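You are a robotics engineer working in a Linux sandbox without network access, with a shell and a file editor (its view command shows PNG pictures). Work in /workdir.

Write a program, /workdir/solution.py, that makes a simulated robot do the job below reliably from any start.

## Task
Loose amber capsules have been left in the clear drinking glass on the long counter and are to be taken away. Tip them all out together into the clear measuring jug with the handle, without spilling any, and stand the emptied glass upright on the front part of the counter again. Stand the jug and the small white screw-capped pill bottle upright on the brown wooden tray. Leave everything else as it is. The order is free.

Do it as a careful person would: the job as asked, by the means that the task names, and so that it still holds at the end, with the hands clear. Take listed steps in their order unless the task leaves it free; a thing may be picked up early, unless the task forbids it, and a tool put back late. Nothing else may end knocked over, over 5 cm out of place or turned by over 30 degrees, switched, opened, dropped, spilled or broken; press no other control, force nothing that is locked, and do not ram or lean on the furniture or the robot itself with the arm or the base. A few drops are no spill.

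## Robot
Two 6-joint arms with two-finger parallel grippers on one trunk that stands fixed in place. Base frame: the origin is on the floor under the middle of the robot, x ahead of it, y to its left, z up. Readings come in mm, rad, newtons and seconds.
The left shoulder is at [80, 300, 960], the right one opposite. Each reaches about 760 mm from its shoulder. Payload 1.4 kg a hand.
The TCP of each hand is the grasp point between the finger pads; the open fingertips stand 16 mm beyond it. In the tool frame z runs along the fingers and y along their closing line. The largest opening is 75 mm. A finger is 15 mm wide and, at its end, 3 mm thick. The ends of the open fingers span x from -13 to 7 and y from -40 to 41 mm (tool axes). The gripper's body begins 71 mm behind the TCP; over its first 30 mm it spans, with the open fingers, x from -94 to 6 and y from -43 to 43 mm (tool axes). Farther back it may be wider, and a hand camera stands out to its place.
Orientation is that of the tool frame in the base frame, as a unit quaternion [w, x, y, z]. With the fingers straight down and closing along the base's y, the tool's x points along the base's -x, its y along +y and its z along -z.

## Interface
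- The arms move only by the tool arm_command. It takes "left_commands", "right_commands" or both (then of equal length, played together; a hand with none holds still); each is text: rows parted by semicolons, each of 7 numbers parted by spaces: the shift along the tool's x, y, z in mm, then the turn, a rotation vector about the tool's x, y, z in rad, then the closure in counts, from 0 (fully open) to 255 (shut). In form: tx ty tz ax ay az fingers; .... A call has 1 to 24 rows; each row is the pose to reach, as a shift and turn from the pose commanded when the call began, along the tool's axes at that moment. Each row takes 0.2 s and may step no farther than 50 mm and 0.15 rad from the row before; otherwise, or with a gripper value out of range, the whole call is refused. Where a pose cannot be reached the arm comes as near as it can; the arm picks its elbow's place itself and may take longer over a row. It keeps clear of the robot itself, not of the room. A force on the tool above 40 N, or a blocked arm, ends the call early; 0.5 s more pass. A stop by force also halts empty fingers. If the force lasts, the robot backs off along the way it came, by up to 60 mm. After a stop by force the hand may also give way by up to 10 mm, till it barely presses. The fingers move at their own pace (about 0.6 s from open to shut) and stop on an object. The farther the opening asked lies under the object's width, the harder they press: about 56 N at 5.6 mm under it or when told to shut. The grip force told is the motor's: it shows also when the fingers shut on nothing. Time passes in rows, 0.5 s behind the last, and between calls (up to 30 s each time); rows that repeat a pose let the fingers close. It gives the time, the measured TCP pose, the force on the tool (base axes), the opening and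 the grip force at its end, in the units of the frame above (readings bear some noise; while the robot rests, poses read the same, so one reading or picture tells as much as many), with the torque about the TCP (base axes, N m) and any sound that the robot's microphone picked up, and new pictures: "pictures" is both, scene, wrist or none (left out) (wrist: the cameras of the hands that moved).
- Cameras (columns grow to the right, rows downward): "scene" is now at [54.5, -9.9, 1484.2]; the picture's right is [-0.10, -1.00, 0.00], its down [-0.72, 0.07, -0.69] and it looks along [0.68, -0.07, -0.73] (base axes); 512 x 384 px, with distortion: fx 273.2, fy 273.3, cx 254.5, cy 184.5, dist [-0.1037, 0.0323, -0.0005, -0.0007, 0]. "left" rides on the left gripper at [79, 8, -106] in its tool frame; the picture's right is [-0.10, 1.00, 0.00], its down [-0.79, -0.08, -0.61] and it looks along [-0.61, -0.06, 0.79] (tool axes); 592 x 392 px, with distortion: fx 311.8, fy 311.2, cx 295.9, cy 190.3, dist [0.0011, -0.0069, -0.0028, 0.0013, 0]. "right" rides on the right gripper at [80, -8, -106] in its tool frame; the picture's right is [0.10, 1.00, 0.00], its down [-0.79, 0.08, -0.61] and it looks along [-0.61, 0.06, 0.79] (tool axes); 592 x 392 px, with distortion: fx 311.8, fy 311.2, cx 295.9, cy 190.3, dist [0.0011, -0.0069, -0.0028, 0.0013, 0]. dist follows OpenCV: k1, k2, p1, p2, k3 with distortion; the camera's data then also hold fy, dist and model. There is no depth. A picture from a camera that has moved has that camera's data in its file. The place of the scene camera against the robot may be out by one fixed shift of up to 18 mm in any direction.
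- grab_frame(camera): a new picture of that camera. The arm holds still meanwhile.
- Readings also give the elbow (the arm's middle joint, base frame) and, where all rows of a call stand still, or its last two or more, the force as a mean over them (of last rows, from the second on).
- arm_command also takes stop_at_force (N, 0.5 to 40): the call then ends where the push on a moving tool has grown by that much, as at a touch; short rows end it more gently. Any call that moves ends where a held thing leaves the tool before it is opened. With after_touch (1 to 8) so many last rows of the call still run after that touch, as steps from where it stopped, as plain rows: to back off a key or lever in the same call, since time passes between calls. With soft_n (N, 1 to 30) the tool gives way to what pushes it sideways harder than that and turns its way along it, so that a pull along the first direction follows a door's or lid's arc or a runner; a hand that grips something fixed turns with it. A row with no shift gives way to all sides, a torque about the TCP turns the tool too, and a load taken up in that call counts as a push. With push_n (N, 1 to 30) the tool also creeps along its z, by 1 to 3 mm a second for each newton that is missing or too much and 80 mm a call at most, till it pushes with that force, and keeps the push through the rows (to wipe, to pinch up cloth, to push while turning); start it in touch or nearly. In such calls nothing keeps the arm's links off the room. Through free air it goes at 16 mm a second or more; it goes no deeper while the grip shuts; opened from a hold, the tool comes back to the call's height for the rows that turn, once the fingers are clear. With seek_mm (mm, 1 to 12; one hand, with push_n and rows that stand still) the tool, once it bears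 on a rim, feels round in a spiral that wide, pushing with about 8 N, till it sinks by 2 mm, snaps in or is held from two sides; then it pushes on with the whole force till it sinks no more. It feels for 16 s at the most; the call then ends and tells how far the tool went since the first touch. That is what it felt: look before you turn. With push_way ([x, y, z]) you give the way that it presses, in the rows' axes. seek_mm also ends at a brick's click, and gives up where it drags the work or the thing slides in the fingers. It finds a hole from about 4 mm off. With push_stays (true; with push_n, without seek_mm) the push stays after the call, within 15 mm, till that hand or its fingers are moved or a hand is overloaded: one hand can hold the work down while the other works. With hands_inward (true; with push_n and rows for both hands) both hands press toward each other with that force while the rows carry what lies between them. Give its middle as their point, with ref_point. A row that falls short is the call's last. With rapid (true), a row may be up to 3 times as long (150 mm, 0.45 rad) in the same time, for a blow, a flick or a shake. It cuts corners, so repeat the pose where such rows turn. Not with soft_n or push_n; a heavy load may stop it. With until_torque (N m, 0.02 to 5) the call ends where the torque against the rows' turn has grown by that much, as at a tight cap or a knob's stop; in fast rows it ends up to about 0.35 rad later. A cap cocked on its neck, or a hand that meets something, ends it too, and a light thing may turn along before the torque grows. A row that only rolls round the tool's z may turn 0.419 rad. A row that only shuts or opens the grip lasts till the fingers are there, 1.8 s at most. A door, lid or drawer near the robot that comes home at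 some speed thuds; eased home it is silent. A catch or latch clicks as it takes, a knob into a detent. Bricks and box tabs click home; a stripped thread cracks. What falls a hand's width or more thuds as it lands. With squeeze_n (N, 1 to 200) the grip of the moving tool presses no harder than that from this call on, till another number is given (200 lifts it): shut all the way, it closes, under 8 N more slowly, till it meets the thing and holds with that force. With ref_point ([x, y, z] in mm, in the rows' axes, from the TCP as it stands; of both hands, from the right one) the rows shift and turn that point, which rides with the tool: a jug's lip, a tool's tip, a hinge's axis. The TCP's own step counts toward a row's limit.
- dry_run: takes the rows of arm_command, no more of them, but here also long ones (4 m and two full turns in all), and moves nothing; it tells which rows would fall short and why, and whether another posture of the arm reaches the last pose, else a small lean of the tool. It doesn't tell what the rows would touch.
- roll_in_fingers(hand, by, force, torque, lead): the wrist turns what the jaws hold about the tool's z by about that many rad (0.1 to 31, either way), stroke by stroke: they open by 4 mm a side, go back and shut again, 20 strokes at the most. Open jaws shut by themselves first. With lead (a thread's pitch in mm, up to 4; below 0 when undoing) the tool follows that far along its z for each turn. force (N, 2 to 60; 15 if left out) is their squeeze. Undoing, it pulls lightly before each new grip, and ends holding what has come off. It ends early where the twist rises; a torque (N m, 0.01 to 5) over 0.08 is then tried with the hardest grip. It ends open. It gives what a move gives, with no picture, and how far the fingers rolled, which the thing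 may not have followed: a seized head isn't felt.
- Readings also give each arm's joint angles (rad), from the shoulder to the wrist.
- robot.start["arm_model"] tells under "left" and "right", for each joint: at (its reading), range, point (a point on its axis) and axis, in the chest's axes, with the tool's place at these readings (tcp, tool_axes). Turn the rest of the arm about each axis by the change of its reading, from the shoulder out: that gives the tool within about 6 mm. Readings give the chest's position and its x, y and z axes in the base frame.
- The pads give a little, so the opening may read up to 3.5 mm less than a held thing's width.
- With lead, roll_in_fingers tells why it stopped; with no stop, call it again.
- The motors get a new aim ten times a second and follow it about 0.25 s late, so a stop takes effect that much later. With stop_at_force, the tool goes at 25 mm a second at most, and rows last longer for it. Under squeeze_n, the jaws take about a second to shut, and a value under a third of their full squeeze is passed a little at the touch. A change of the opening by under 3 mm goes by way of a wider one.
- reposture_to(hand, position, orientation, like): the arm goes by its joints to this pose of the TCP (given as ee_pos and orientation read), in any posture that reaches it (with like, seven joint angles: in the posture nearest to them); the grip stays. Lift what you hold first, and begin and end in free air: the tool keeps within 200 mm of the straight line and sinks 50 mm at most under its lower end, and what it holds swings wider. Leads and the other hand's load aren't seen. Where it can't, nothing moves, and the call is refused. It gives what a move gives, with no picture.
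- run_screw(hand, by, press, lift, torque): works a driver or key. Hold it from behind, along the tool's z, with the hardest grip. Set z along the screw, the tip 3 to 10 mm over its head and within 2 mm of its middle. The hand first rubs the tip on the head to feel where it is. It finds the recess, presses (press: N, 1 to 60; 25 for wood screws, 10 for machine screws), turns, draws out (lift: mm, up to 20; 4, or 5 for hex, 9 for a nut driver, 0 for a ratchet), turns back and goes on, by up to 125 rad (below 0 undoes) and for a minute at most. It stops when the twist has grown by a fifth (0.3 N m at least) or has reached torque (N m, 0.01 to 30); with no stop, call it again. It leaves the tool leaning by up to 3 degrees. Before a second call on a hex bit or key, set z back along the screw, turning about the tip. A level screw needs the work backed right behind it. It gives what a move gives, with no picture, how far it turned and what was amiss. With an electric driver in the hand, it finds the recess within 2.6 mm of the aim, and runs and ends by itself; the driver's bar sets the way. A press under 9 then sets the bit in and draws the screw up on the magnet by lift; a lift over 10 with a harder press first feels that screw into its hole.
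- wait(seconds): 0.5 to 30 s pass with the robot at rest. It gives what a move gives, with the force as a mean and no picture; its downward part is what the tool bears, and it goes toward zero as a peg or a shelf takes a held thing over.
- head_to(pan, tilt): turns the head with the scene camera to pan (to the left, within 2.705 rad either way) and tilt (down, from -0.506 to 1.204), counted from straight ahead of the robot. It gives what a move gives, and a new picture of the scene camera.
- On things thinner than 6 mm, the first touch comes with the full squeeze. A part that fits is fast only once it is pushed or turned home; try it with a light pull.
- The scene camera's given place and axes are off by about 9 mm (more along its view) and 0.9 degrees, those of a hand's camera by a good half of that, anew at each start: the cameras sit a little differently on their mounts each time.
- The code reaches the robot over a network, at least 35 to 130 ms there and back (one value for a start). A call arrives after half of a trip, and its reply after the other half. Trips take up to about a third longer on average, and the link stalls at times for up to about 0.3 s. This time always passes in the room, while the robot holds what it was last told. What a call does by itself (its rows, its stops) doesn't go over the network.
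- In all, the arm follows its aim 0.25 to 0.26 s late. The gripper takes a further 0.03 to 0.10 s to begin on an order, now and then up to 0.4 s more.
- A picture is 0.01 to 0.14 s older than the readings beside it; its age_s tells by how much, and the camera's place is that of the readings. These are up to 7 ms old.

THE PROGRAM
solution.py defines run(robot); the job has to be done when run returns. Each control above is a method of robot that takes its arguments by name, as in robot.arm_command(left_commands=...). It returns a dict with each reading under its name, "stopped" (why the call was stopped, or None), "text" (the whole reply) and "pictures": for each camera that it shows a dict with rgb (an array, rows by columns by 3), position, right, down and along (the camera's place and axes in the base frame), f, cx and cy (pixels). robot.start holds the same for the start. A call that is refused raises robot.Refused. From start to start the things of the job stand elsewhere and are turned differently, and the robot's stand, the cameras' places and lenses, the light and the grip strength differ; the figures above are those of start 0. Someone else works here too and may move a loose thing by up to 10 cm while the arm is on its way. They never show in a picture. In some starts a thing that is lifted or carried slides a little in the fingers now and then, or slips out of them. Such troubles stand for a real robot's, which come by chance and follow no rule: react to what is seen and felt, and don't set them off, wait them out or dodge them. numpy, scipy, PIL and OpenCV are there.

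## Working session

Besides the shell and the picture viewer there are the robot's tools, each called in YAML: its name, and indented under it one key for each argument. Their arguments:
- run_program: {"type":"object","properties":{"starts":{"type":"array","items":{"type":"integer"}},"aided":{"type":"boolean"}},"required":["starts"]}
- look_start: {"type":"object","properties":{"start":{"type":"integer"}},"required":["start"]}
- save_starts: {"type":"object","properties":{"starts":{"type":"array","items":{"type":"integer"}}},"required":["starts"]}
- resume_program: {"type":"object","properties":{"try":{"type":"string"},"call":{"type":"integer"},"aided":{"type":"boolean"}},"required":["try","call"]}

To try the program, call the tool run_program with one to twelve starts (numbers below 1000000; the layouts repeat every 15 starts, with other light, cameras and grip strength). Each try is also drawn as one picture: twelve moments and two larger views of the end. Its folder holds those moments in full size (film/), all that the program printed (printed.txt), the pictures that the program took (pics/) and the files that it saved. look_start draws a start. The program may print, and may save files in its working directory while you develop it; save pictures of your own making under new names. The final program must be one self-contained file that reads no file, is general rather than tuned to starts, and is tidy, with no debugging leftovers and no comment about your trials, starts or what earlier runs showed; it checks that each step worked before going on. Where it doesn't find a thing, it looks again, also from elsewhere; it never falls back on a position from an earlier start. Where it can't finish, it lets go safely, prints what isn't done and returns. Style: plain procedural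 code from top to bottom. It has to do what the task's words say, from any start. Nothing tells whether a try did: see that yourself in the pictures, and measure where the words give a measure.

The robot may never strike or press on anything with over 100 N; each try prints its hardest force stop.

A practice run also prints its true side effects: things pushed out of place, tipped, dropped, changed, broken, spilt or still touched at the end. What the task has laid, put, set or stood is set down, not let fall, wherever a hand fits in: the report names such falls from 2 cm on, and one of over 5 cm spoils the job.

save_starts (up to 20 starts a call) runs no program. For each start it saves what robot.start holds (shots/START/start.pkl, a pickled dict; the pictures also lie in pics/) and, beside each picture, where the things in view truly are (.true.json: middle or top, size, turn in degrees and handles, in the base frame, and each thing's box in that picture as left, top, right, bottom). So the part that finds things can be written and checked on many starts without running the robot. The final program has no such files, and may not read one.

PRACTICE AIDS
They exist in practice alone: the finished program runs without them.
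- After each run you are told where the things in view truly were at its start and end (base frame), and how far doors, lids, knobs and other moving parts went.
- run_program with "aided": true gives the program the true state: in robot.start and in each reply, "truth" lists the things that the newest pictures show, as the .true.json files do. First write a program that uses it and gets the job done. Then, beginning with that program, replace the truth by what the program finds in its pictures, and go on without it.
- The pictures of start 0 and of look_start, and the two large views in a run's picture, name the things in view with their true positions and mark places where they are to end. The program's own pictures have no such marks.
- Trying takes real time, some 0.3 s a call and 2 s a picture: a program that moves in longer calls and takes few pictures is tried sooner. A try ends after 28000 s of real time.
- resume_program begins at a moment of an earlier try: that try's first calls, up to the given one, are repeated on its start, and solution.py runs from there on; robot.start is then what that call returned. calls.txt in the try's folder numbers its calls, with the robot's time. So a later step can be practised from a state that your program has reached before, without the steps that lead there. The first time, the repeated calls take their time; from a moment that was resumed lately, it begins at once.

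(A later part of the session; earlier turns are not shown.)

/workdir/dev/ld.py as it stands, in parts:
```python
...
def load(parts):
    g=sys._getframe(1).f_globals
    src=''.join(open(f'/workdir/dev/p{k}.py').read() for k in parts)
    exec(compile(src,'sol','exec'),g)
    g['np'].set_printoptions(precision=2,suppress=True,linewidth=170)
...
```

run_program:
  starts: [512,513,514,515,516,517,518,519,520,521,522,524]

```text
start 512: the program ran to its end; ended at 414 s after 185 calls; force stops 0; side effects: none; picture: runs/020_start512/film.png
truly, at the start (base frame, mm): tooth glass middle [591.0, 209.0, 910.0], turned -105.0 degrees; measuring jug middle [618.0, 65.0, 932.0], turned -18.0 degrees; counter front top [590.0, 90.0, 860.0], turned -90.0 degrees; wooden tray middle [588.0, -234.0, 877.0], turned -91.0 degrees; pill bottle middle [621.0, 325.0, 908.0], turned 65.0 degrees; lid middle [621.0, 325.0, 950.0], turned 65.0 degrees; hairbrush middle [761.0, 320.0, 880.0], turned -85.0 degrees; face cloth middle [790.0, -367.0, 871.0]; counter top drawer middle [700.0, 90.0, 698.0], slid to 0.0 (shut 0.0, open 430.0); right counter door middle [490.0, -315.0, 477.0], turned to 0.0 degrees (shut 0.0, open 100.0)
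truly, at the end (base frame, mm): tooth glass middle [544.0, 220.0, 910.0], turned -104.0 degrees; measuring jug middle [600.0, -349.0, 940.0], turned -52.0 degrees; counter front top [590.0, 90.0, 860.0], turned -90.0 degrees; wooden tray middle [588.0, -234.0, 877.0], turned -91.0 degrees; pill bottle middle [591.0, -104.0, 916.0], turned 46.0 degrees
truly, parts that move: counter top drawer slides from 0 (shut) to 430 (open) mm: 0 at the start, 0 to 0 on the way, 0 at the end; right counter door turns from 0 (shut) to 100 (open) degrees: 0 at the start, 0 to 0 on the way, 0 at the end; make-up mirror glass turns from -60 (shut) to 60 (open) degrees: -0 at the start, -0 to -0 on the way, -0 at the end; hair dryer switch slides from 0 (shut) to 14 (open) mm: -0 at the start, -0 to -0 on the way, -0 at the end
All done.

start 513: the program ran to its end; ended at 400 s after 183 calls; force stops 0; side effects: none; picture: runs/020_start513/film.png
truly, at the start (base frame, mm): tooth glass middle [592.0, 204.0, 910.0], turned -149.0 degrees; measuring jug middle [535.0, 34.0, 932.0], turned -167.0 degrees; counter front top [590.0, 140.0, 860.0], turned -90.0 degrees; wooden tray middle [589.0, -255.0, 877.0], turned -87.0 degrees; pill bottle middle [620.0, 440.0, 908.0], turned -30.0 degrees; lid middle [620.0, 440.0, 950.0], turned -30.0 degrees; hairbrush middle [761.0, 370.0, 880.0], turned -85.0 degrees; counter top drawer middle [700.0, 140.0, 698.0], slid to 0.0 (shut 0.0, open 430.0); face cloth middle [790.0, -317.0, 871.0]; right counter door middle [490.0, -265.0, 477.0], turned to 0.0 degrees (shut 0.0, open 100.0)
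truly, at the end (base frame, mm): tooth glass middle [570.0, 219.0, 910.0], turned -147.0 degrees; measuring jug middle [588.0, -345.0, 940.0], turned 150.0 degrees; counter front top [590.0, 140.0, 860.0], turned -90.0 degrees; wooden tray middle [589.0, -255.0, 877.0], turned -87.0 degrees; pill bottle middle [584.0, -122.0, 916.0], turned -92.0 degrees
truly, parts that move: counter top drawer slides from 0 (shut) to 430 (open) mm: 0 at the start, 0 to 0 on the way, 0 at the end; right counter door turns from 0 (shut) to 100 (open) degrees: 0 at the start, 0 to 0 on the way, 0 at the end; hair dryer switch slides from 0 (shut) to 14 (open) mm: -0 at the start, -0 to -0 on the way, -0 at the end; counter middle drawer slides from 0 (shut) to 430 (open) mm: 0 at the start, 0 to 0 on the way, 0 at the end
All done.

start 514: the program ran to its end; ended at 493 s after 232 calls; force stops 0; side effects: none; picture: runs/020_start514/film.png
truly, at the start (base frame, mm): tooth glass middle [589.0, 173.0, 910.0], turned -149.0 degrees; measuring jug middle [552.0, 29.0, 932.0], turned -171.0 degrees; counter front top [540.0, 90.0, 860.0], turned -90.0 degrees; wooden tray middle [567.0, -293.0, 877.0], turned 92.0 degrees; pill bottle middle [446.0, 377.0, 908.0], turned -138.0 degrees; lid middle [446.0, 377.0, 950.0], turned -138.0 degrees; face cloth middle [740.0, -367.0, 871.0]; right counter door middle [440.0, -315.0, 477.0], turned to 0.0 degrees (shut 0.0, open 100.0); hairbrush middle [711.0, 320.0, 880.0], turned -85.0 degrees; toothbrush middle [805.0, -195.0, 868.0], turned -84.0 degrees; sponge middle [750.0, -30.0, 876.0]; counter top drawer middle [650.0, 90.0, 698.0], slid to 0.0 (shut 0.0, open 430.0)
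truly, at the end (base frame, mm): tooth glass middle [522.0, 212.0, 910.0], turned -143.0 degrees; measuring jug middle [564.0, -393.0, 940.0], turned 148.0 degrees; counter front top [540.0, 90.0, 860.0], turned -90.0 degrees; wooden tray middle [567.0, -293.0, 877.0], turned 92.0 degrees; pill bottle middle [568.0, -214.0, 916.0], turned 174.0 degrees; lid middle [568.0, -214.0, 958.0], turned 174.0 degrees
truly, parts that move: right counter door turns from 0 (shut) to 100 (open) degrees: 0 at the start, 0 to 0 on the way, 0 at the end; counter top drawer slides from 0 (shut) to 430 (open) mm: 0 at the start, 0 to 0 on the way, 0 at the end; hair dryer switch slides from 0 (shut) to 14 (open) mm: -0 at the start, -0 to -0 on the way, -0 at the end; counter middle drawer slides from 0 (shut) to 430 (open) mm: 0 at the start, 0 to 0 on the way, 0 at the end; make-up mirror glass turns from -60 (shut) to 60 (open) degrees: -0 at the start, -0 to -0 on the way, -0 at the end; toothbrush button slides from 0 (shut) to 2 (open) mm: -0 at the start, -0 to -0 on the way, -0 at the end; left counter door turns from 0 (shut) to 100 (open) degrees: 0 at the start, 0 to 0 on the way, 0 at the end
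Trying again: the bottle slid in the fingers as it was lifted
All done.

start 515: the program ran to its end; ended at 430 s after 206 calls; force stops 0; side effects: none; picture: runs/020_start515/film.png
truly, at the start (base frame, mm): tooth glass middle [544.0, 208.0, 910.0], turned -145.0 degrees; measuring jug middle [554.0, 49.0, 932.0], turned -5.0 degrees; wooden tray middle [470.0, -305.0, 877.0], turned 85.0 degrees; pill bottle middle [546.0, 409.0, 908.0], turned -61.0 degrees; lid middle [546.0, 409.0, 950.0], turned -61.0 degrees; hairbrush middle [711.0, 320.0, 880.0], turned -85.0 degrees; counter top drawer middle [650.0, 90.0, 698.0], slid to 0.0 (shut 0.0, open 430.0); comb middle [815.0, 210.0, 862.0], turned -98.0 degrees; right counter door middle [440.0, -315.0, 477.0], turned to 0.0 degrees (shut 0.0, open 100.0); face cloth middle [740.0, -367.0, 871.0]
truly, at the end (base frame, mm): tooth glass middle [521.0, 257.0, 910.0], turned -137.0 degrees; measuring jug middle [480.0, -379.0, 940.0], turned -48.0 degrees; counter front top [540.0, 90.0, 860.0], turned -90.0 degrees; wooden tray middle [470.0, -305.0, 877.0], turned 85.0 degrees; pill bottle middle [479.0, -203.0, 916.0], turned -136.0 degrees; lid middle [479.0, -203.0, 958.0], turned -136.0 degrees
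truly, parts that move: counter top drawer slides from 0 (shut) to 430 (open) mm: 0 at the start, 0 to 0 on the way, 0 at the end; right counter door turns from 0 (shut) to 100 (open) degrees: 0 at the start, 0 to 0 on the way, 0 at the end; hair dryer switch slides from 0 (shut) to 14 (open) mm: -0 at the start, -0 to -0 on the way, -0 at the end; counter middle drawer slides from 0 (shut) to 430 (open) mm: 0 at the start, 0 to 0 on the way, 0 at the end; make-up mirror glass turns from -60 (shut) to 60 (open) degrees: -0 at the start, -0 to -0 on the way, -0 at the end
Trying again: the bottle slid in the fingers as it was lifted
All done.

start 516: the program ran to its end; ended at 471 s after 215 calls; force stops 0; side effects: none; picture: runs/020_start516/film.png
truly, at the start (base frame, mm): tooth glass middle [560.0, 193.0, 910.0], turned 105.0 degrees; measuring jug middle [531.0, 0.0, 932.0], turned -34.0 degrees; counter front top [540.0, 90.0, 860.0], turned -90.0 degrees; wooden tray middle [550.0, -337.0, 877.0], turned 99.0 degrees; pill bottle middle [547.0, 338.0, 908.0], turned -82.0 degrees; lid middle [547.0, 338.0, 950.0], turned -82.0 degrees; hairbrush middle [711.0, 320.0, 880.0], turned -85.0 degrees; face cloth middle [740.0, -367.0, 871.0]; counter top drawer middle [650.0, 90.0, 698.0], slid to 0.0 (shut 0.0, open 430.0); right counter door middle [440.0, -315.0, 477.0], turned to 0.0 degrees (shut 0.0, open 100.0); toothbrush middle [805.0, -195.0, 868.0], turned -84.0 degrees; comb middle [815.0, 210.0, 862.0], turned -98.0 degrees; sponge middle [750.0, -30.0, 876.0]
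truly, at the end (base frame, mm): tooth glass middle [552.0, 170.0, 910.0], turned 106.0 degrees; measuring jug middle [569.0, -432.0, 940.0], turned -63.0 degrees; counter front top [540.0, 90.0, 860.0], turned -90.0 degrees; wooden tray middle [550.0, -337.0, 877.0], turned 99.0 degrees; pill bottle middle [541.0, -262.0, 916.0], turned -156.0 degrees; lid middle [541.0, -262.0, 958.0], turned -156.0 degrees
truly, parts that move: counter top drawer slides from 0 (shut) to 430 (open) mm: 0 at the start, 0 to 0 on the way, 0 at the end; right counter door turns from 0 (shut) to 100 (open) degrees: 0 at the start, 0 to 0 on the way, 0 at the end; hair dryer switch slides from 0 (shut) to 14 (open) mm: -0 at the start, -0 to -0 on the way, -0 at the end; counter middle drawer slides from 0 (shut) to 430 (open) mm: 0 at the start, 0 to 0 on the way, 0 at the end; make-up mirror glass turns from -60 (shut) to 60 (open) degrees: -0 at the start, -0 to -0 on the way, -0 at the end
All done.

start 517: the program ran to its end; ended at 403 s after 185 calls; force stops 0; side effects: none; picture: runs/020_start517/film.png
truly, at the start (base frame, mm): tooth glass middle [487.0, 139.0, 910.0], turned -3.0 degrees; measuring jug middle [506.0, 11.0, 932.0], turned 171.0 degrees; wooden tray middle [470.0, -305.0, 877.0], turned -74.0 degrees; pill bottle middle [431.0, 411.0, 908.0], turned 3.0 degrees; lid middle [431.0, 411.0, 950.0], turned 3.0 degrees; hairbrush middle [661.0, 320.0, 880.0], turned -85.0 degrees; counter top drawer middle [600.0, 90.0, 698.0], slid to 0.0 (shut 0.0, open 430.0); comb middle [765.0, 210.0, 862.0], turned -98.0 degrees; face cloth middle [690.0, -367.0, 871.0]; right counter door middle [390.0, -315.0, 477.0], turned to 0.0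 degrees (shut 0.0, open 100.0)
truly, at the end (base frame, mm): tooth glass middle [443.0, 178.0, 910.0], turned 0.0 degrees; measuring jug middle [472.0, -341.0, 940.0], turned 152.0 degrees; counter front top [490.0, 90.0, 860.0], turned -90.0 degrees; wooden tray middle [470.0, -305.0, 877.0], turned -74.0 degrees; pill bottle middle [443.0, -206.0, 916.0], turned -45.0 degrees; lid middle [443.0, -206.0, 958.0], turned -45.0 degrees
truly, parts that move: counter top drawer slides from 0 (shut) to 430 (open) mm: 0 at the start, 0 to 0 on the way, 0 at the end; right counter door turns from 0 (shut) to 100 (open) degrees: 0 at the start, 0 to 0 on the way, 0 at the end; hair dryer switch slides from 0 (shut) to 14 (open) mm: -0 at the start, -0 to -0 on the way, -0 at the end; soap pump slides from 0 (shut) to 16 (open) mm: -0 at the start, -0 to -0 on the way, -0 at the end; make-up mirror glass turns from -60 (shut) to 60 (open) degrees: -0 at the start, -0 to -0 on the way, -0 at the end
All done.

start 518: the program ran to its end; ended at 400 s after 181 calls; force stops 0; side effects: none; picture: runs/020_start518/film.png
truly, at the start (base frame, mm): tooth glass middle [511.0, 233.0, 910.0], turned 161.0 degrees; measuring jug middle [495.0, 88.0, 932.0], turned -172.0 degrees; counter front top [540.0, 140.0, 860.0], turned -90.0 degrees; wooden tray middle [492.0, -265.0, 877.0], turned -85.0 degrees; pill bottle middle [538.0, 467.0, 908.0], turned -13.0 degrees; lid middle [538.0, 467.0, 950.0], turned -13.0 degrees; hairbrush middle [711.0, 370.0, 880.0], turned -85.0 degrees; counter top drawer middle [650.0, 140.0, 698.0], slid to 0.0 (shut 0.0, open 430.0); right counter door middle [440.0, -265.0, 477.0], turned to 0.0 degrees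 (shut 0.0, open 100.0); face cloth middle [740.0, -317.0, 871.0]
truly, at the end (base frame, mm): tooth glass middle [518.0, 293.0, 910.0], turned 177.0 degrees; measuring jug middle [494.0, -361.0, 940.0], turned 144.0 degrees; counter front top [540.0, 140.0, 860.0], turned -90.0 degrees; wooden tray middle [492.0, -265.0, 877.0], turned -85.0 degrees; pill bottle middle [484.0, -166.0, 916.0], turned -84.0 degrees; lid middle [484.0, -166.0, 958.0], turned -84.0 degrees
truly, parts that move: counter top drawer slides from 0 (shut) to 430 (open) mm: 0 at the start, 0 to 0 on the way, 0 at the end; right counter door turns from 0 (shut) to 100 (open) degrees: 0 at the start, 0 to 0 on the way, 0 at the end; counter middle drawer slides from 0 (shut) to 430 (open) mm: 0 at the start, 0 to 0 on the way, 0 at the end; hair dryer switch slides from 0 (shut) to 14 (open) mm: -0 at the start, -0 to -0 on the way, -0 at the end; left counter door turns from 0 (shut) to 100 (open) degrees: 0 at the start, 0 to 0 on the way, 0 at the end; make-up mirror glass turns from -60 (shut) to 60 (open) degrees: -0 at the start, -0 to -0 on the way, -0 at the end
All done.

start 519: the program ran to its end; ended at 399 s after 177 calls; force stops 0; side effects: none; picture: runs/020_start519/film.png
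truly, at the start (base frame, mm): tooth glass middle [507.0, 245.0, 910.0], turned -171.0 degrees; measuring jug middle [497.0, 90.0, 932.0], turned -101.0 degrees; counter front top [490.0, 140.0, 860.0], turned -90.0 degrees; wooden tray middle [460.0, -307.0, 877.0], turned -68.0 degrees; pill bottle middle [539.0, 404.0, 908.0], turned 41.0 degrees; lid middle [539.0, 404.0, 950.0], turned 41.0 degrees; hairbrush middle [661.0, 370.0, 880.0], turned -85.0 degrees; counter top drawer middle [600.0, 140.0, 698.0], slid to 0.0 (shut 0.0, open 430.0); face cloth middle [690.0, -317.0, 871.0]; right counter door middle [390.0, -265.0, 477.0], turned to 0.0 degrees (shut 0.0, open 100.0)
truly, at the end (base frame, mm): tooth glass middle [439.0, 283.0, 910.0], turned -167.0 degrees; measuring jug middle [490.0, -408.0, 940.0], turned -162.0 degrees; counter front top [490.0, 140.0, 860.0], turned -90.0 degrees; wooden tray middle [460.0, -307.0, 877.0], turned -68.0 degrees; pill bottle middle [430.0, -234.0, 916.0], turned -10.0 degrees; lid middle [430.0, -234.0, 958.0], turned -10.0 degrees
truly, parts that move: counter top drawer slides from 0 (shut) to 430 (open) mm: 0 at the start, 0 to 0 on the way, 0 at the end; right counter door turns from 0 (shut) to 100 (open) degrees: 0 at the start, 0 to 0 on the way, 0 at the end; hair dryer switch slides from 0 (shut) to 14 (open) mm: -0 at the start, -0 to -0 on the way, -0 at the end; counter middle drawer slides from 0 (shut) to 430 (open) mm: 0 at the start, 0 to 0 on the way, 0 at the end; toothbrush button slides from 0 (shut) to 2 (open) mm: -0 at the start, -0 to -0 on the way, -0 at the end; soap pump slides from 0 (shut) to 16 (open) mm: -0 at the start, -0 to -0 on the way, -0 at the end; make-up mirror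 glass turns from -60 (shut) to 60 (open) degrees: -0 at the start, -0 to -0 on the way, -0 at the end
All done.

start 520: the program ran to its end; ended at 407 s after 187 calls; force stops 0; side effects: none; picture: runs/020_start520/film.png
truly, at the start (base frame, mm): tooth glass middle [619.0, 200.0, 910.0], turned -19.0 degrees; measuring jug middle [581.0, 12.0, 932.0], turned -50.0 degrees; counter front top [590.0, 90.0, 860.0], turned -90.0 degrees; wooden tray middle [604.0, -204.0, 877.0], turned 3.0 degrees; pill bottle middle [597.0, 413.0, 908.0], turned 100.0 degrees; lid middle [597.0, 413.0, 950.0], turned 100.0 degrees; hairbrush middle [761.0, 320.0, 880.0], turned -85.0 degrees; counter top drawer middle [700.0, 90.0, 698.0], slid to 0.0 (shut 0.0, open 430.0); right counter door middle [490.0, -315.0, 477.0], turned to 0.0 degrees (shut 0.0, open 100.0)
truly, at the end (base frame, mm): tooth glass middle [570.0, 241.0, 910.0], turned -14.0 degrees; measuring jug middle [661.0, -216.0, 940.0], turned -55.0 degrees; counter front top [590.0, 90.0, 860.0], turned -90.0 degrees; wooden tray middle [604.0, -204.0, 877.0], turned 3.0 degrees; pill bottle middle [499.0, -209.0, 916.0], turned 38.0 degrees; lid middle [499.0, -209.0, 958.0], turned 38.0 degrees
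truly, parts that move: counter top drawer slides from 0 (shut) to 430 (open) mm: 0 at the start, 0 to 0 on the way, 0 at the end; right counter door turns from 0 (shut) to 100 (open) degrees: 0 at the start, 0 to 0 on the way, 0 at the end; make-up mirror glass turns from -60 (shut) to 60 (open) degrees: -0 at the start, -0 to -0 on the way, -0 at the end; hair dryer switch slides from 0 (shut) to 14 (open) mm: -0 at the start, -0 to -0 on the way, -0 at the end; toothbrush button slides from 0 (shut) to 2 (open) mm: -0 at the start, -0 to -0 on the way, -0 at the end; soap pump slides from 0 (shut) to 16 (open) mm: -0 at the start, -0 to -0 on the way, -0 at the end
All done.

start 521: the program ran to its end; ended at 370 s after 174 calls; force stops 0; side effects: none; picture: runs/020_start521/film.png
truly, at the start (base frame, mm): tooth glass middle [426.0, 201.0, 910.0], turned 68.0 degrees; measuring jug middle [478.0, 53.0, 932.0], turned -4.0 degrees; counter front top [490.0, 90.0, 860.0], turned -90.0 degrees; wooden tray middle [445.0, -229.0, 877.0], turned -76.0 degrees; pill bottle middle [458.0, 346.0, 908.0], turned 33.0 degrees; lid middle [458.0, 346.0, 950.0], turned 33.0 degrees; hairbrush middle [661.0, 320.0, 880.0], turned -85.0 degrees; face cloth middle [690.0, -367.0, 871.0]; counter top drawer middle [600.0, 90.0, 698.0], slid to 0.0 (shut 0.0, open 430.0); right counter door middle [390.0, -315.0, 477.0], turned to 0.0 degrees (shut 0.0, open 100.0)
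truly, at the end (base frame, mm): tooth glass middle [440.0, 198.0, 910.0], turned 65.0 degrees; measuring jug middle [484.0, -339.0, 940.0], turned -46.0 degrees; counter front top [490.0, 90.0, 860.0], turned -90.0 degrees; wooden tray middle [445.0, -229.0, 877.0], turned -76.0 degrees; pill bottle middle [421.0, -131.0, 916.0], turned -4.0 degrees; lid middle [421.0, -131.0, 958.0], turned -4.0 degrees
truly, parts that move: counter top drawer slides from 0 (shut) to 430 (open) mm: 0 at the start, 0 to 0 on the way, 0 at the end; right counter door turns from 0 (shut) to 100 (open) degrees: 0 at the start, 0 to 0 on the way, 0 at the end; hair dryer switch slides from 0 (shut) to 14 (open) mm: -0 at the start, -0 to -0 on the way, -0 at the end; make-up mirror glass turns from -60 (shut) to 60 (open) degrees: -0 at the start, -0 to -0 on the way, -0 at the end
All done.

start 522: the program ran to its end; ended at 492 s after 233 calls; force stops 0; side effects: none; picture: runs/020_start522/film.png
truly, at the start (base frame, mm): tooth glass middle [529.0, 98.0, 910.0], turned 166.0 degrees; measuring jug middle [530.0, -68.0, 932.0], turned -97.0 degrees; counter front top [540.0, 40.0, 860.0], turned -90.0 degrees; wooden tray middle [530.0, -369.0, 877.0], turned 89.0 degrees; pill bottle middle [513.0, 402.0, 908.0], turned -178.0 degrees; lid middle [513.0, 402.0, 950.0], turned -178.0 degrees; hairbrush middle [711.0, 270.0, 880.0], turned -85.0 degrees; face cloth middle [740.0, -417.0, 871.0]; counter top drawer middle [650.0, 40.0, 698.0], slid to 0.0 (shut 0.0, open 430.0); toothbrush middle [805.0, -245.0, 868.0], turned -84.0 degrees; right counter door middle [440.0, -365.0, 477.0], turned to 0.0 degrees (shut 0.0, open 100.0); sponge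 middle [750.0, -80.0, 876.0]; left counter door middle [440.0, 445.0, 477.0], turned to 0.0 degrees (shut 0.0, open 100.0); comb middle [815.0, 160.0, 862.0], turned -98.0 degrees
truly, at the end (base frame, mm): tooth glass middle [518.0, 170.0, 910.0], turned 173.0 degrees; measuring jug middle [514.0, -468.0, 940.0], turned -177.0 degrees; counter front top [540.0, 40.0, 860.0], turned -90.0 degrees; wooden tray middle [530.0, -369.0, 877.0], turned 89.0 degrees; pill bottle middle [536.0, -318.0, 916.0], turned 100.0 degrees; lid middle [536.0, -318.0, 958.0], turned 100.0 degrees
truly, parts that move: counter top drawer slides from 0 (shut) to 430 (open) mm: 0 at the start, 0 to 0 on the way, 0 at the end; right counter door turns from 0 (shut) to 100 (open) degrees: 0 at the start, 0 to 0 on the way, 0 at the end; left counter door turns from 0 (shut) to 100 (open) degrees: 0 at the start, 0 to 0 on the way, 0 at the end; hair dryer switch slides from 0 (shut) to 14 (open) mm: -0 at the start, -0 to -0 on the way, -0 at the end; counter middle drawer slides from 0 (shut) to 430 (open) mm: 0 at the start, 0 to 0 on the way, 0 at the end; make-up mirror glass turns from -60 (shut) to 60 (open) degrees: -0 at the start, -0 to -0 on the way, -0 at the end; toothbrush button slides from 0 (shut) to 2 (open) mm: -0 at the start, -0 to -0 on the way, -0 at the end
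All done.

start 524: the program ran to its end; ended at 457 s after 218 calls; force stops 0; side effects: none; picture: runs/020_start524/film.png
truly, at the start (base frame, mm): tooth glass middle [560.0, 249.0, 910.0], turned -114.0 degrees; measuring jug middle [594.0, 51.0, 932.0], turned 99.0 degrees; wooden tray middle [495.0, -277.0, 877.0], turned -80.0 degrees; pill bottle middle [464.0, 419.0, 908.0], turned -99.0 degrees; lid middle [464.0, 419.0, 950.0], turned -99.0 degrees; hairbrush middle [711.0, 370.0, 880.0], turned -85.0 degrees; counter top drawer middle [650.0, 140.0, 698.0], slid to 0.0 (shut 0.0, open 430.0); comb middle [815.0, 260.0, 862.0], turned -98.0 degrees; right counter door middle [440.0, -265.0, 477.0], turned to 0.0 degrees (shut 0.0, open 100.0); face cloth middle [740.0, -317.0, 871.0]; sponge middle [750.0, 20.0, 876.0]
truly, at the end (base frame, mm): tooth glass middle [522.0, 247.0, 910.0], turned -112.0 degrees; measuring jug middle [518.0, -328.0, 940.0], turned 40.0 degrees; counter front top [540.0, 140.0, 860.0], turned -90.0 degrees; wooden tray middle [495.0, -277.0, 877.0], turned -80.0 degrees; pill bottle middle [478.0, -174.0, 916.0], turned -152.0 degrees; lid middle [478.0, -174.0, 958.0], turned -152.0 degrees
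truly, parts that move: counter top drawer slides from 0 (shut) to 430 (open) mm: 0 at the start, 0 to 0 on the way, 0 at the end; right counter door turns from 0 (shut) to 100 (open) degrees: 0 at the start, 0 to 0 on the way, 0 at the end; hair dryer switch slides from 0 (shut) to 14 (open) mm: -0 at the start, -0 to -0 on the way, -0 at the end; counter middle drawer slides from 0 (shut) to 430 (open) mm: 0 at the start, 0 to 0 on the way, 0 at the end; make-up mirror glass turns from -60 (shut) to 60 (open) degrees: -0 at the start, -0 to -0 on the way, -0 at the end; left counter door turns from 0 (shut) to 100 (open) degrees: 0 at the start, 0 to 0 on the way, 0 at the end
Trying again: the glass slid in the fingers as it was lifted
All done.
```

```bash
cd /workdir; cmp solution.py tmp/final_020.py && echo same; cd /workdir/dev; timeout 300 python3 v1.py 020 512:544,220,600,-349 513:570,219,588,-345 514:522,212,564,-393 515:521,257,480,-379 516:552,170,569,-432 517:443,178,472,-341 518:518,293,494,-361 519:439,283,490,-408 520:570,241,661,-216 521:440,198,484,-339 522:518,170,514,-468 524:522,247,518,-328; ls -la /workdir/tmp/m.png
```

```text
same
-rw-r--r-- 1 agent agent 1249895 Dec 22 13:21 /workdir/tmp/m.png
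```

View /workdir/tmp/m.png

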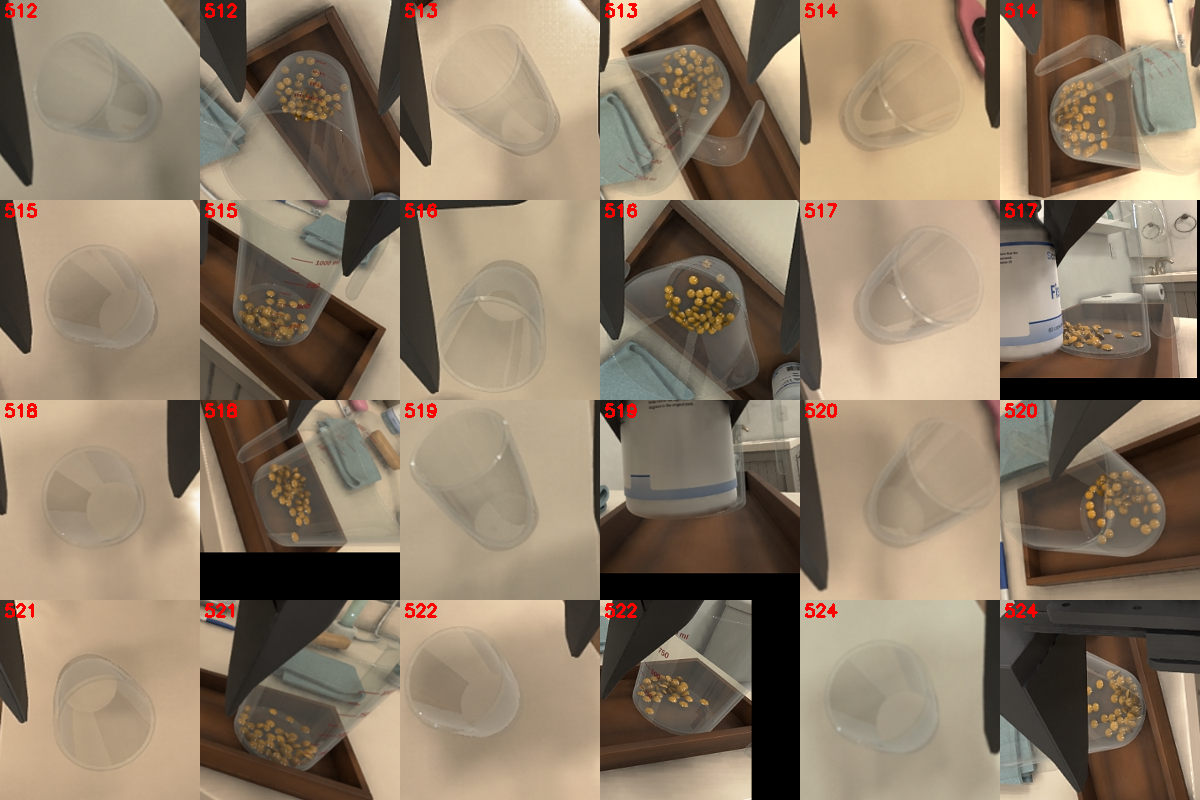

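```bash
cd /workdir; ls runs/020 | head -40; d=$(ls -d runs/020/*519* | head -5); echo $d; for x in $d; do if [ -d $x ]; then ls $x; ls $x/pics | tail -20; ls $x/film; cat $x/printed.txt | tail -30; fi; done
```

```text
ls: cannot access 'runs/020': No such file or directory
ls: cannot access 'runs/020/*519*': No such file or directory
```

```bash
cd /workdir; grep -nE "open\(|imwrite|imread|pickle|truth|np\.save|np\.load|DEBUG|debug|TODO|start [0-9]|trial" solution.py | head; grep -n "print(" solution.py | head -40; sed -n 1,60p solution.py
```

```text
1627:            print("Trying again:", trouble)
1641:            print(f"The {hand} arm isn't drawn back:", trouble)
1649:        print("Nothing is done:", trouble)
1656:    print("Not done: " + "; ".join(undone) if undone else "All done.")
"""Tip the capsules from the glass into the jug, then stand the jug and the pill bottle on the tray.

The arms first look over the counter and calibrate themselves from those pictures. Things are
found by matching their outlines to the edges in the hand cameras' pictures, and are looked at
again before and after every grasp. Lengths are in mm, angles in rad unless they are times DEG.
"""
from itertools import product
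from types import SimpleNamespace

import cv2
import numpy as np
from scipy.spatial.distance import cdist
from scipy.spatial.transform import Rotation

DEG = np.pi / 180
UP = np.array([0.0, 0.0, 1.0])
SIDE = {"left": 1, "right": -1}
OTHER = {"left": "right", "right": "left"}


class Trouble(Exception):
    """A step did not work."""


# ---------------------------------------------------------------- the arms
# Joint angles are counted from: upper arm upright, forearm and fingers straight ahead.

UPPER_ARM, FOREARM, WRIST = 264.0, (245.0, 60.0), 74.0
WRIST_TO_TCP = np.array([44.0, 0.0, 166.3])
JOINT_LOW = np.array([-2.5, -1.535, -1.535, -1.535, -1.535, -2.059])
JOINT_HIGH = np.array([2.5, 2.059, 1.483, 1.535, 1.535, 2.059])
PLAY = np.array([0.09, 0.02, 0, 0, 0.05, 0.04]) * DEG
MIRROR = {"left": np.ones(6), "right": np.array([-1, 1, 1, 1, -1, -1])}


def turn(axis, angle):
    """Rotation matrices about x, y or z (axis 0, 1 or 2)."""
    m = np.zeros(np.shape(angle) + (3, 3))
    i, j = (axis + 1) % 3, (axis + 2) % 3
    m[..., axis, axis] = 1
    m[..., i, i] = m[..., j, j] = np.cos(angle)
    m[..., j, i] = np.sin(angle)
    m[..., i, j] = -np.sin(angle)
    return m


def spin(vector):
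    return Rotation.from_rotvec(vector).as_matrix()


def length(v):
    return np.linalg.norm(v, axis=-1)


def unit(v):
    return v / (length(v)[..., None] + 1e-12)


def apply(R, v):
    return (R @ np.asarray(v, float)[..., None])[..., 0]
```

```bash
cd /workdir; ls; cat dev/v1.py; cat dev/v2.py; ls -d runs/*020* runs/*/*519* 2>/dev/null
```

```text
__pycache__
dev
pics
runs
shots
solution.py
start0
tmp
# end check of final runs: python3 v1.py PREFIX start:gx,gy,jx,jy ...
from ld import *
import json,numpy as np,cv2
ims=[]
for a in sys.argv[2:]:
    s,v=a.split(':');v=np.array(v.split(','),float);run=f'/workdir/runs/{sys.argv[1]}_start{s}'
    F=sorted(glob.glob(run+'/pics/*.json'));calls=open(run+'/calls.txt').read().splitlines()
    n=0
    for l in calls[::-1]:           # pictures since the fingers last opened
        if 'grab_frame' in l: n+=1
        if n>=7: break
    for p,span in((np.r_[v[:2],900],85),(np.r_[v[2:],905],115)):
        best=None
        for k,f in enumerate(F[-n:]):
            c=json.load(open(f));loc=np.array([c['right'],c['down'],c['along']])@(p-c['position'])
            if loc[2]<60: continue
            uv=loc[:2]/loc[2]*c['f']+[c['cx'],c['cy']];m=min(uv[0],592-uv[0],uv[1],392-uv[1],70)/np.linalg.norm(loc)*(1 if uv[1]<190 or not 90<uv[0]<500 or 230<uv[0]<370 and uv[1]<290 else .4)
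            if best is None or m>best[0]: best=m,f,uv,span*c['f']/loc[2]
        m,f,uv,h=best;k=100/h
        im=cv2.warpAffine(cv2.imread(f[:-5]+'.png')[...,::-1],np.array([[k,0,100-k*uv[0]],[0,k,100-k*uv[1]]]),(200,200),flags=cv2.INTER_CUBIC)
        ims.append(label(im[::-1,::-1],s))
sheet(ims,6)
# sheet of pics of a final run: RUN name,name,...
from ld import *
import cv2
ims=[]
for n in sys.argv[2].split(','):
    f=glob.glob(f'/workdir/runs/{sys.argv[1]}/pics/{n}_*.png')[0]
    ims.append(label(cv2.resize(cv2.imread(f)[::-1,::-1,::-1],None,fx=.66,fy=.66),f.split('/')[-1][:-4]))
sheet(ims,3)
runs/020_start512
runs/020_start513
runs/020_start514
runs/020_start515
runs/020_start516
runs/020_start517
runs/020_start518
runs/020_start519
runs/020_start520
runs/020_start521
runs/020_start522
runs/020_start524
```

```bash
cd /workdir; ls runs/020_start519 runs/020_start519/film; ls runs/020_start519/pics/*.png | tail -18; cat runs/020_start519/printed.txt; n=$(ls runs/020_start519/pics/*.png | tail -15 | xargs -n1 basename | cut -d_ -f1 | paste -sd,); cd dev; timeout 120 python3 v2.py 020_start519 $n
```

```text
runs/020_start519:
calls.txt
film
film.png
pics
printed.txt
solution.py

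runs/020_start519/film:
00_0s.png
01_21s.png
02_42s.png
03_87s.png
04_108s.png
05_130s.png
06_174s.png
07_207s.png
08_245s.png
09_295s.png
10_345s.png
11_399s.png
runs/020_start519/pics/122_left.png
runs/020_start519/pics/129_right.png
runs/020_start519/pics/130_left.png
runs/020_start519/pics/147_right.png
runs/020_start519/pics/150_right.png
runs/020_start519/pics/154_right.png
runs/020_start519/pics/160_right.png
runs/020_start519/pics/162_left.png
runs/020_start519/pics/163_right.png
runs/020_start519/pics/169_left.png
runs/020_start519/pics/170_right.png
runs/020_start519/pics/182_left.png
runs/020_start519/pics/183_right.png
runs/020_start519/pics/196_right.png
runs/020_start519/pics/199_right.png
runs/020_start519/pics/202_right.png
runs/020_start519/pics/204_left.png
runs/020_start519/pics/207_left.png
All done.
```

View /workdir/tmp/m.png

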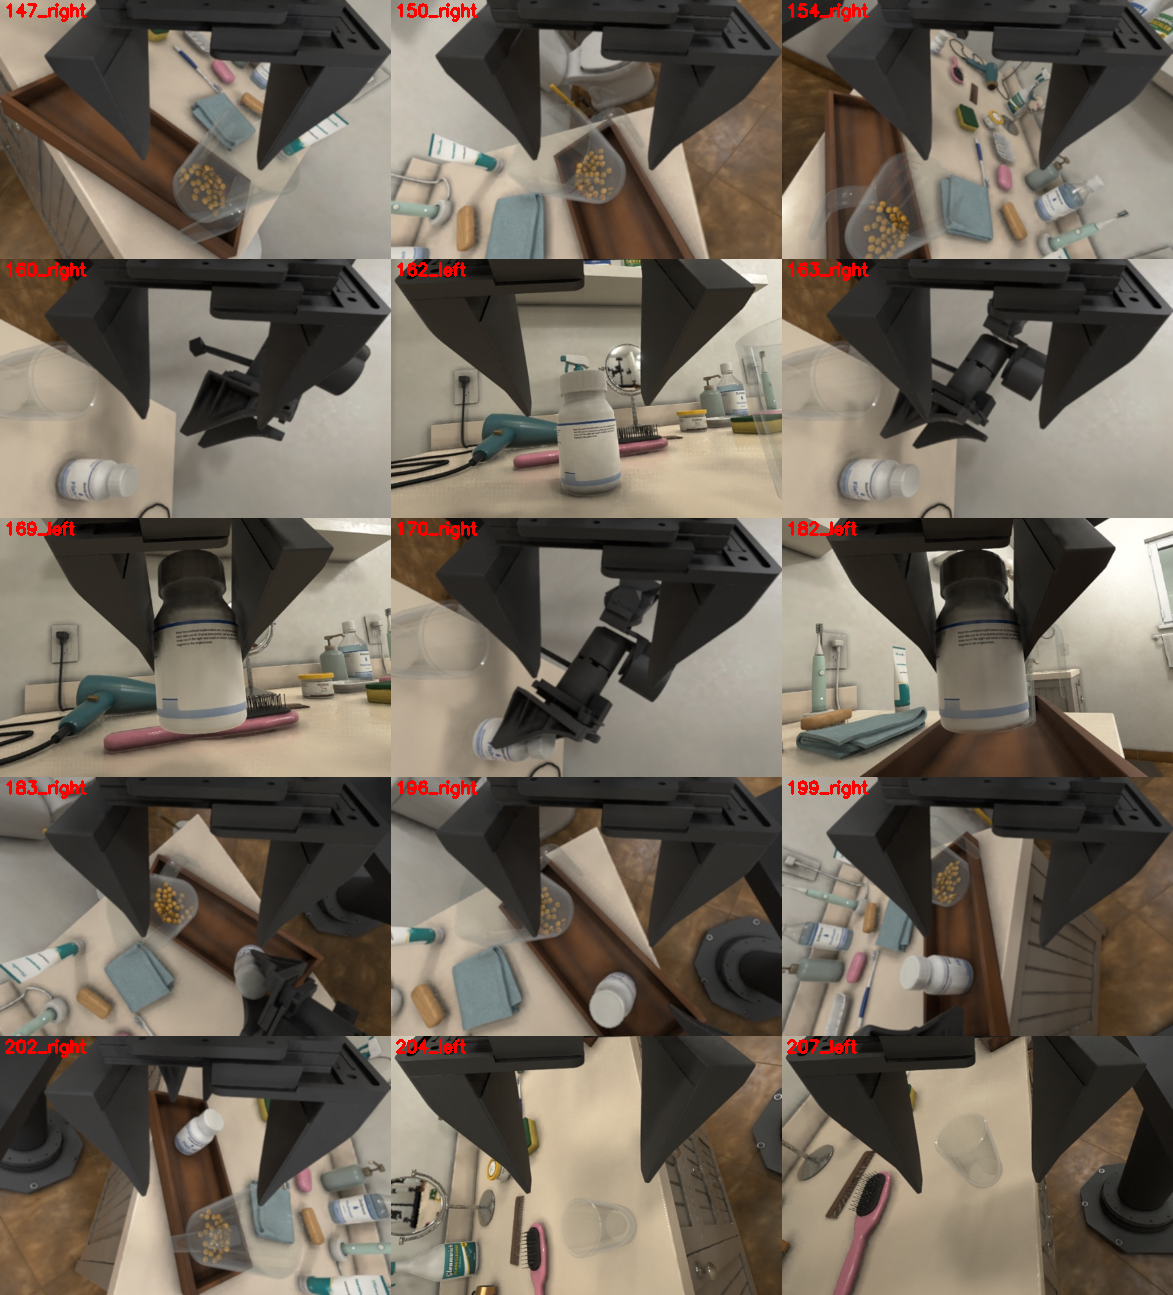

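View /workdir/runs/020_start519/film.png

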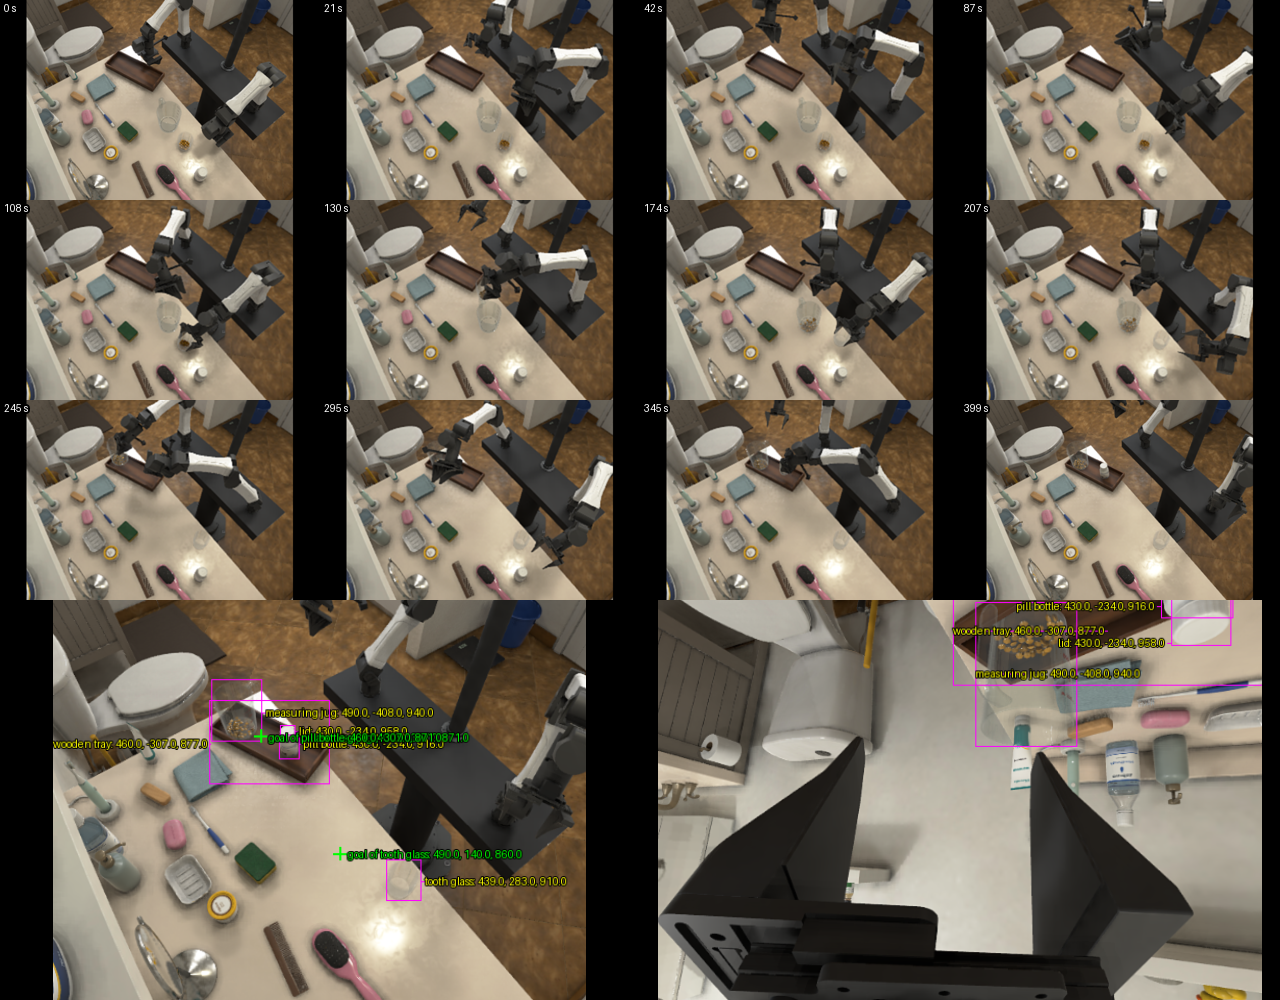

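```bash
cd /workdir; echo ---; grep -n -i "front" solution.py; echo ---; python3 - <<'E'
import json,glob
for f in sorted(glob.glob('shots/*/pics/*scene*.true.json')+glob.glob('shots/*/*scene*.true.json'))[:16]:
    d=json.load(open(f))
    L=d if isinstance(d,list) else d.get('things',d)
    it=L if isinstance(L,list) else [dict(v,name=k) if isinstance(v,dict) else {'name':k,'v':v} for k,v in L.items()]
    print(f,[{k:v for k,v in t.items() if k!='box'} for t in it if 'glass' in json.dumps(t)])
E
for s in runs/020_start*; do echo $s $(cmp $s/solution.py solution.py && echo same) $(cat $s/printed.txt | tr '\n' '|'); done
```

```text
---
569:CLUTTER = ((250, 65), (400, 450))  # from so far behind the counter's front edge on, things stand so high
1215:    """Spots on the front part of the counter, best near the liked one and away from the other things."""
---
shots/0/pics/000_scene.true.json [{'name': 'tooth glass', 'centre': [540.0, 190.0, 910.0], 'size': [76.0, 74.0, 100.0], 'yaw': -90.0, 'tilt': 0, 'foot_top_z': [860.0, 960.0]}]
shots/1/pics/000_scene.true.json [{'name': 'tooth glass', 'centre': [487.0, 202.0, 910.0], 'size': [76.0, 74.0, 100.0], 'yaw': -168.0, 'tilt': 0, 'foot_top_z': [860.0, 960.0]}]
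shots/10/pics/000_scene.true.json [{'name': 'tooth glass', 'centre': [619.0, 200.0, 910.0], 'size': [76.0, 74.0, 100.0], 'yaw': -19.0, 'tilt': 0, 'foot_top_z': [860.0, 960.0]}]
shots/1000/pics/000_scene.true.json [{'name': 'tooth glass', 'centre': [619.0, 200.0, 910.0], 'size': [76.0, 74.0, 100.0], 'yaw': -19.0, 'tilt': 0, 'foot_top_z': [860.0, 960.0]}]
shots/1001/pics/000_scene.true.json [{'name': 'tooth glass', 'centre': [426.0, 201.0, 910.0], 'size': [76.0, 74.0, 100.0], 'yaw': 68.0, 'tilt': 0, 'foot_top_z': [860.0, 960.0]}]
shots/1002/pics/000_scene.true.json [{'name': 'tooth glass', 'centre': [529.0, 98.0, 910.0], 'size': [76.0, 74.0, 100.0], 'yaw': 166.0, 'tilt': 0, 'foot_top_z': [860.0, 960.0]}]
shots/1003/pics/000_scene.true.json [{'name': 'tooth glass', 'centre': [563.0, 240.0, 910.0], 'size': [76.0, 74.0, 100.0], 'yaw': 102.0, 'tilt': 0, 'foot_top_z': [860.0, 960.0]}]
shots/1004/pics/000_scene.true.json [{'name': 'tooth glass', 'centre': [560.0, 249.0, 910.0], 'size': [76.0, 74.0, 100.0], 'yaw': -114.0, 'tilt': 0, 'foot_top_z': [860.0, 960.0]}]
shots/1005/pics/000_scene.true.json [{'name': 'tooth glass', 'centre': [540.0, 190.0, 910.0], 'size': [76.0, 74.0, 100.0], 'yaw': -90.0, 'tilt': 0, 'foot_top_z': [860.0, 960.0]}]
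shots/1006/pics/000_scene.true.json [{'name': 'tooth glass', 'centre': [487.0, 202.0, 910.0], 'size': [76.0, 74.0, 100.0], 'yaw': -168.0, 'tilt': 0, 'foot_top_z': [860.0, 960.0]}]
shots/1007/pics/000_scene.true.json [{'name': 'tooth glass', 'centre': [591.0, 209.0, 910.0], 'size': [76.0, 74.0, 100.0], 'yaw': -105.0, 'tilt': 0, 'foot_top_z': [860.0, 960.0]}]
shots/1008/pics/000_scene.true.json [{'name': 'tooth glass', 'centre': [592.0, 204.0, 910.0], 'size': [76.0, 74.0, 100.0], 'yaw': -149.0, 'tilt': 0, 'foot_top_z': [860.0, 960.0]}]
shots/1009/pics/000_scene.true.json [{'name': 'tooth glass', 'centre': [589.0, 173.0, 910.0], 'size': [76.0, 74.0, 100.0], 'yaw': -149.0, 'tilt': 0, 'foot_top_z': [860.0, 960.0]}]
shots/1010/pics/000_scene.true.json [{'name': 'tooth glass', 'centre': [544.0, 208.0, 910.0], 'size': [76.0, 74.0, 100.0], 'yaw': -145.0, 'tilt': 0, 'foot_top_z': [860.0, 960.0]}]
shots/1011/pics/000_scene.true.json [{'name': 'tooth glass', 'centre': [560.0, 193.0, 910.0], 'size': [76.0, 74.0, 100.0], 'yaw': 105.0, 'tilt': 0, 'foot_top_z': [860.0, 960.0]}]
shots/1012/pics/000_scene.true.json [{'name': 'tooth glass', 'centre': [487.0, 139.0, 910.0], 'size': [76.0, 74.0, 100.0], 'yaw': -3.0, 'tilt': 0, 'foot_top_z': [860.0, 960.0]}]
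runs/020_start512 same All done.|
runs/020_start513 same All done.|
runs/020_start514 same Trying again: the bottle slid in the fingers as it was lifted|All done.|
runs/020_start515 same Trying again: the bottle slid in the fingers as it was lifted|All done.|
runs/020_start516 same All done.|
runs/020_start517 same All done.|
runs/020_start518 same All done.|
runs/020_start519 same All done.|
runs/020_start520 same All done.|
runs/020_start521 same All done.|
runs/020_start522 same All done.|
runs/020_start524 same Trying again: the glass slid in the fingers as it was lifted|All done.|
```

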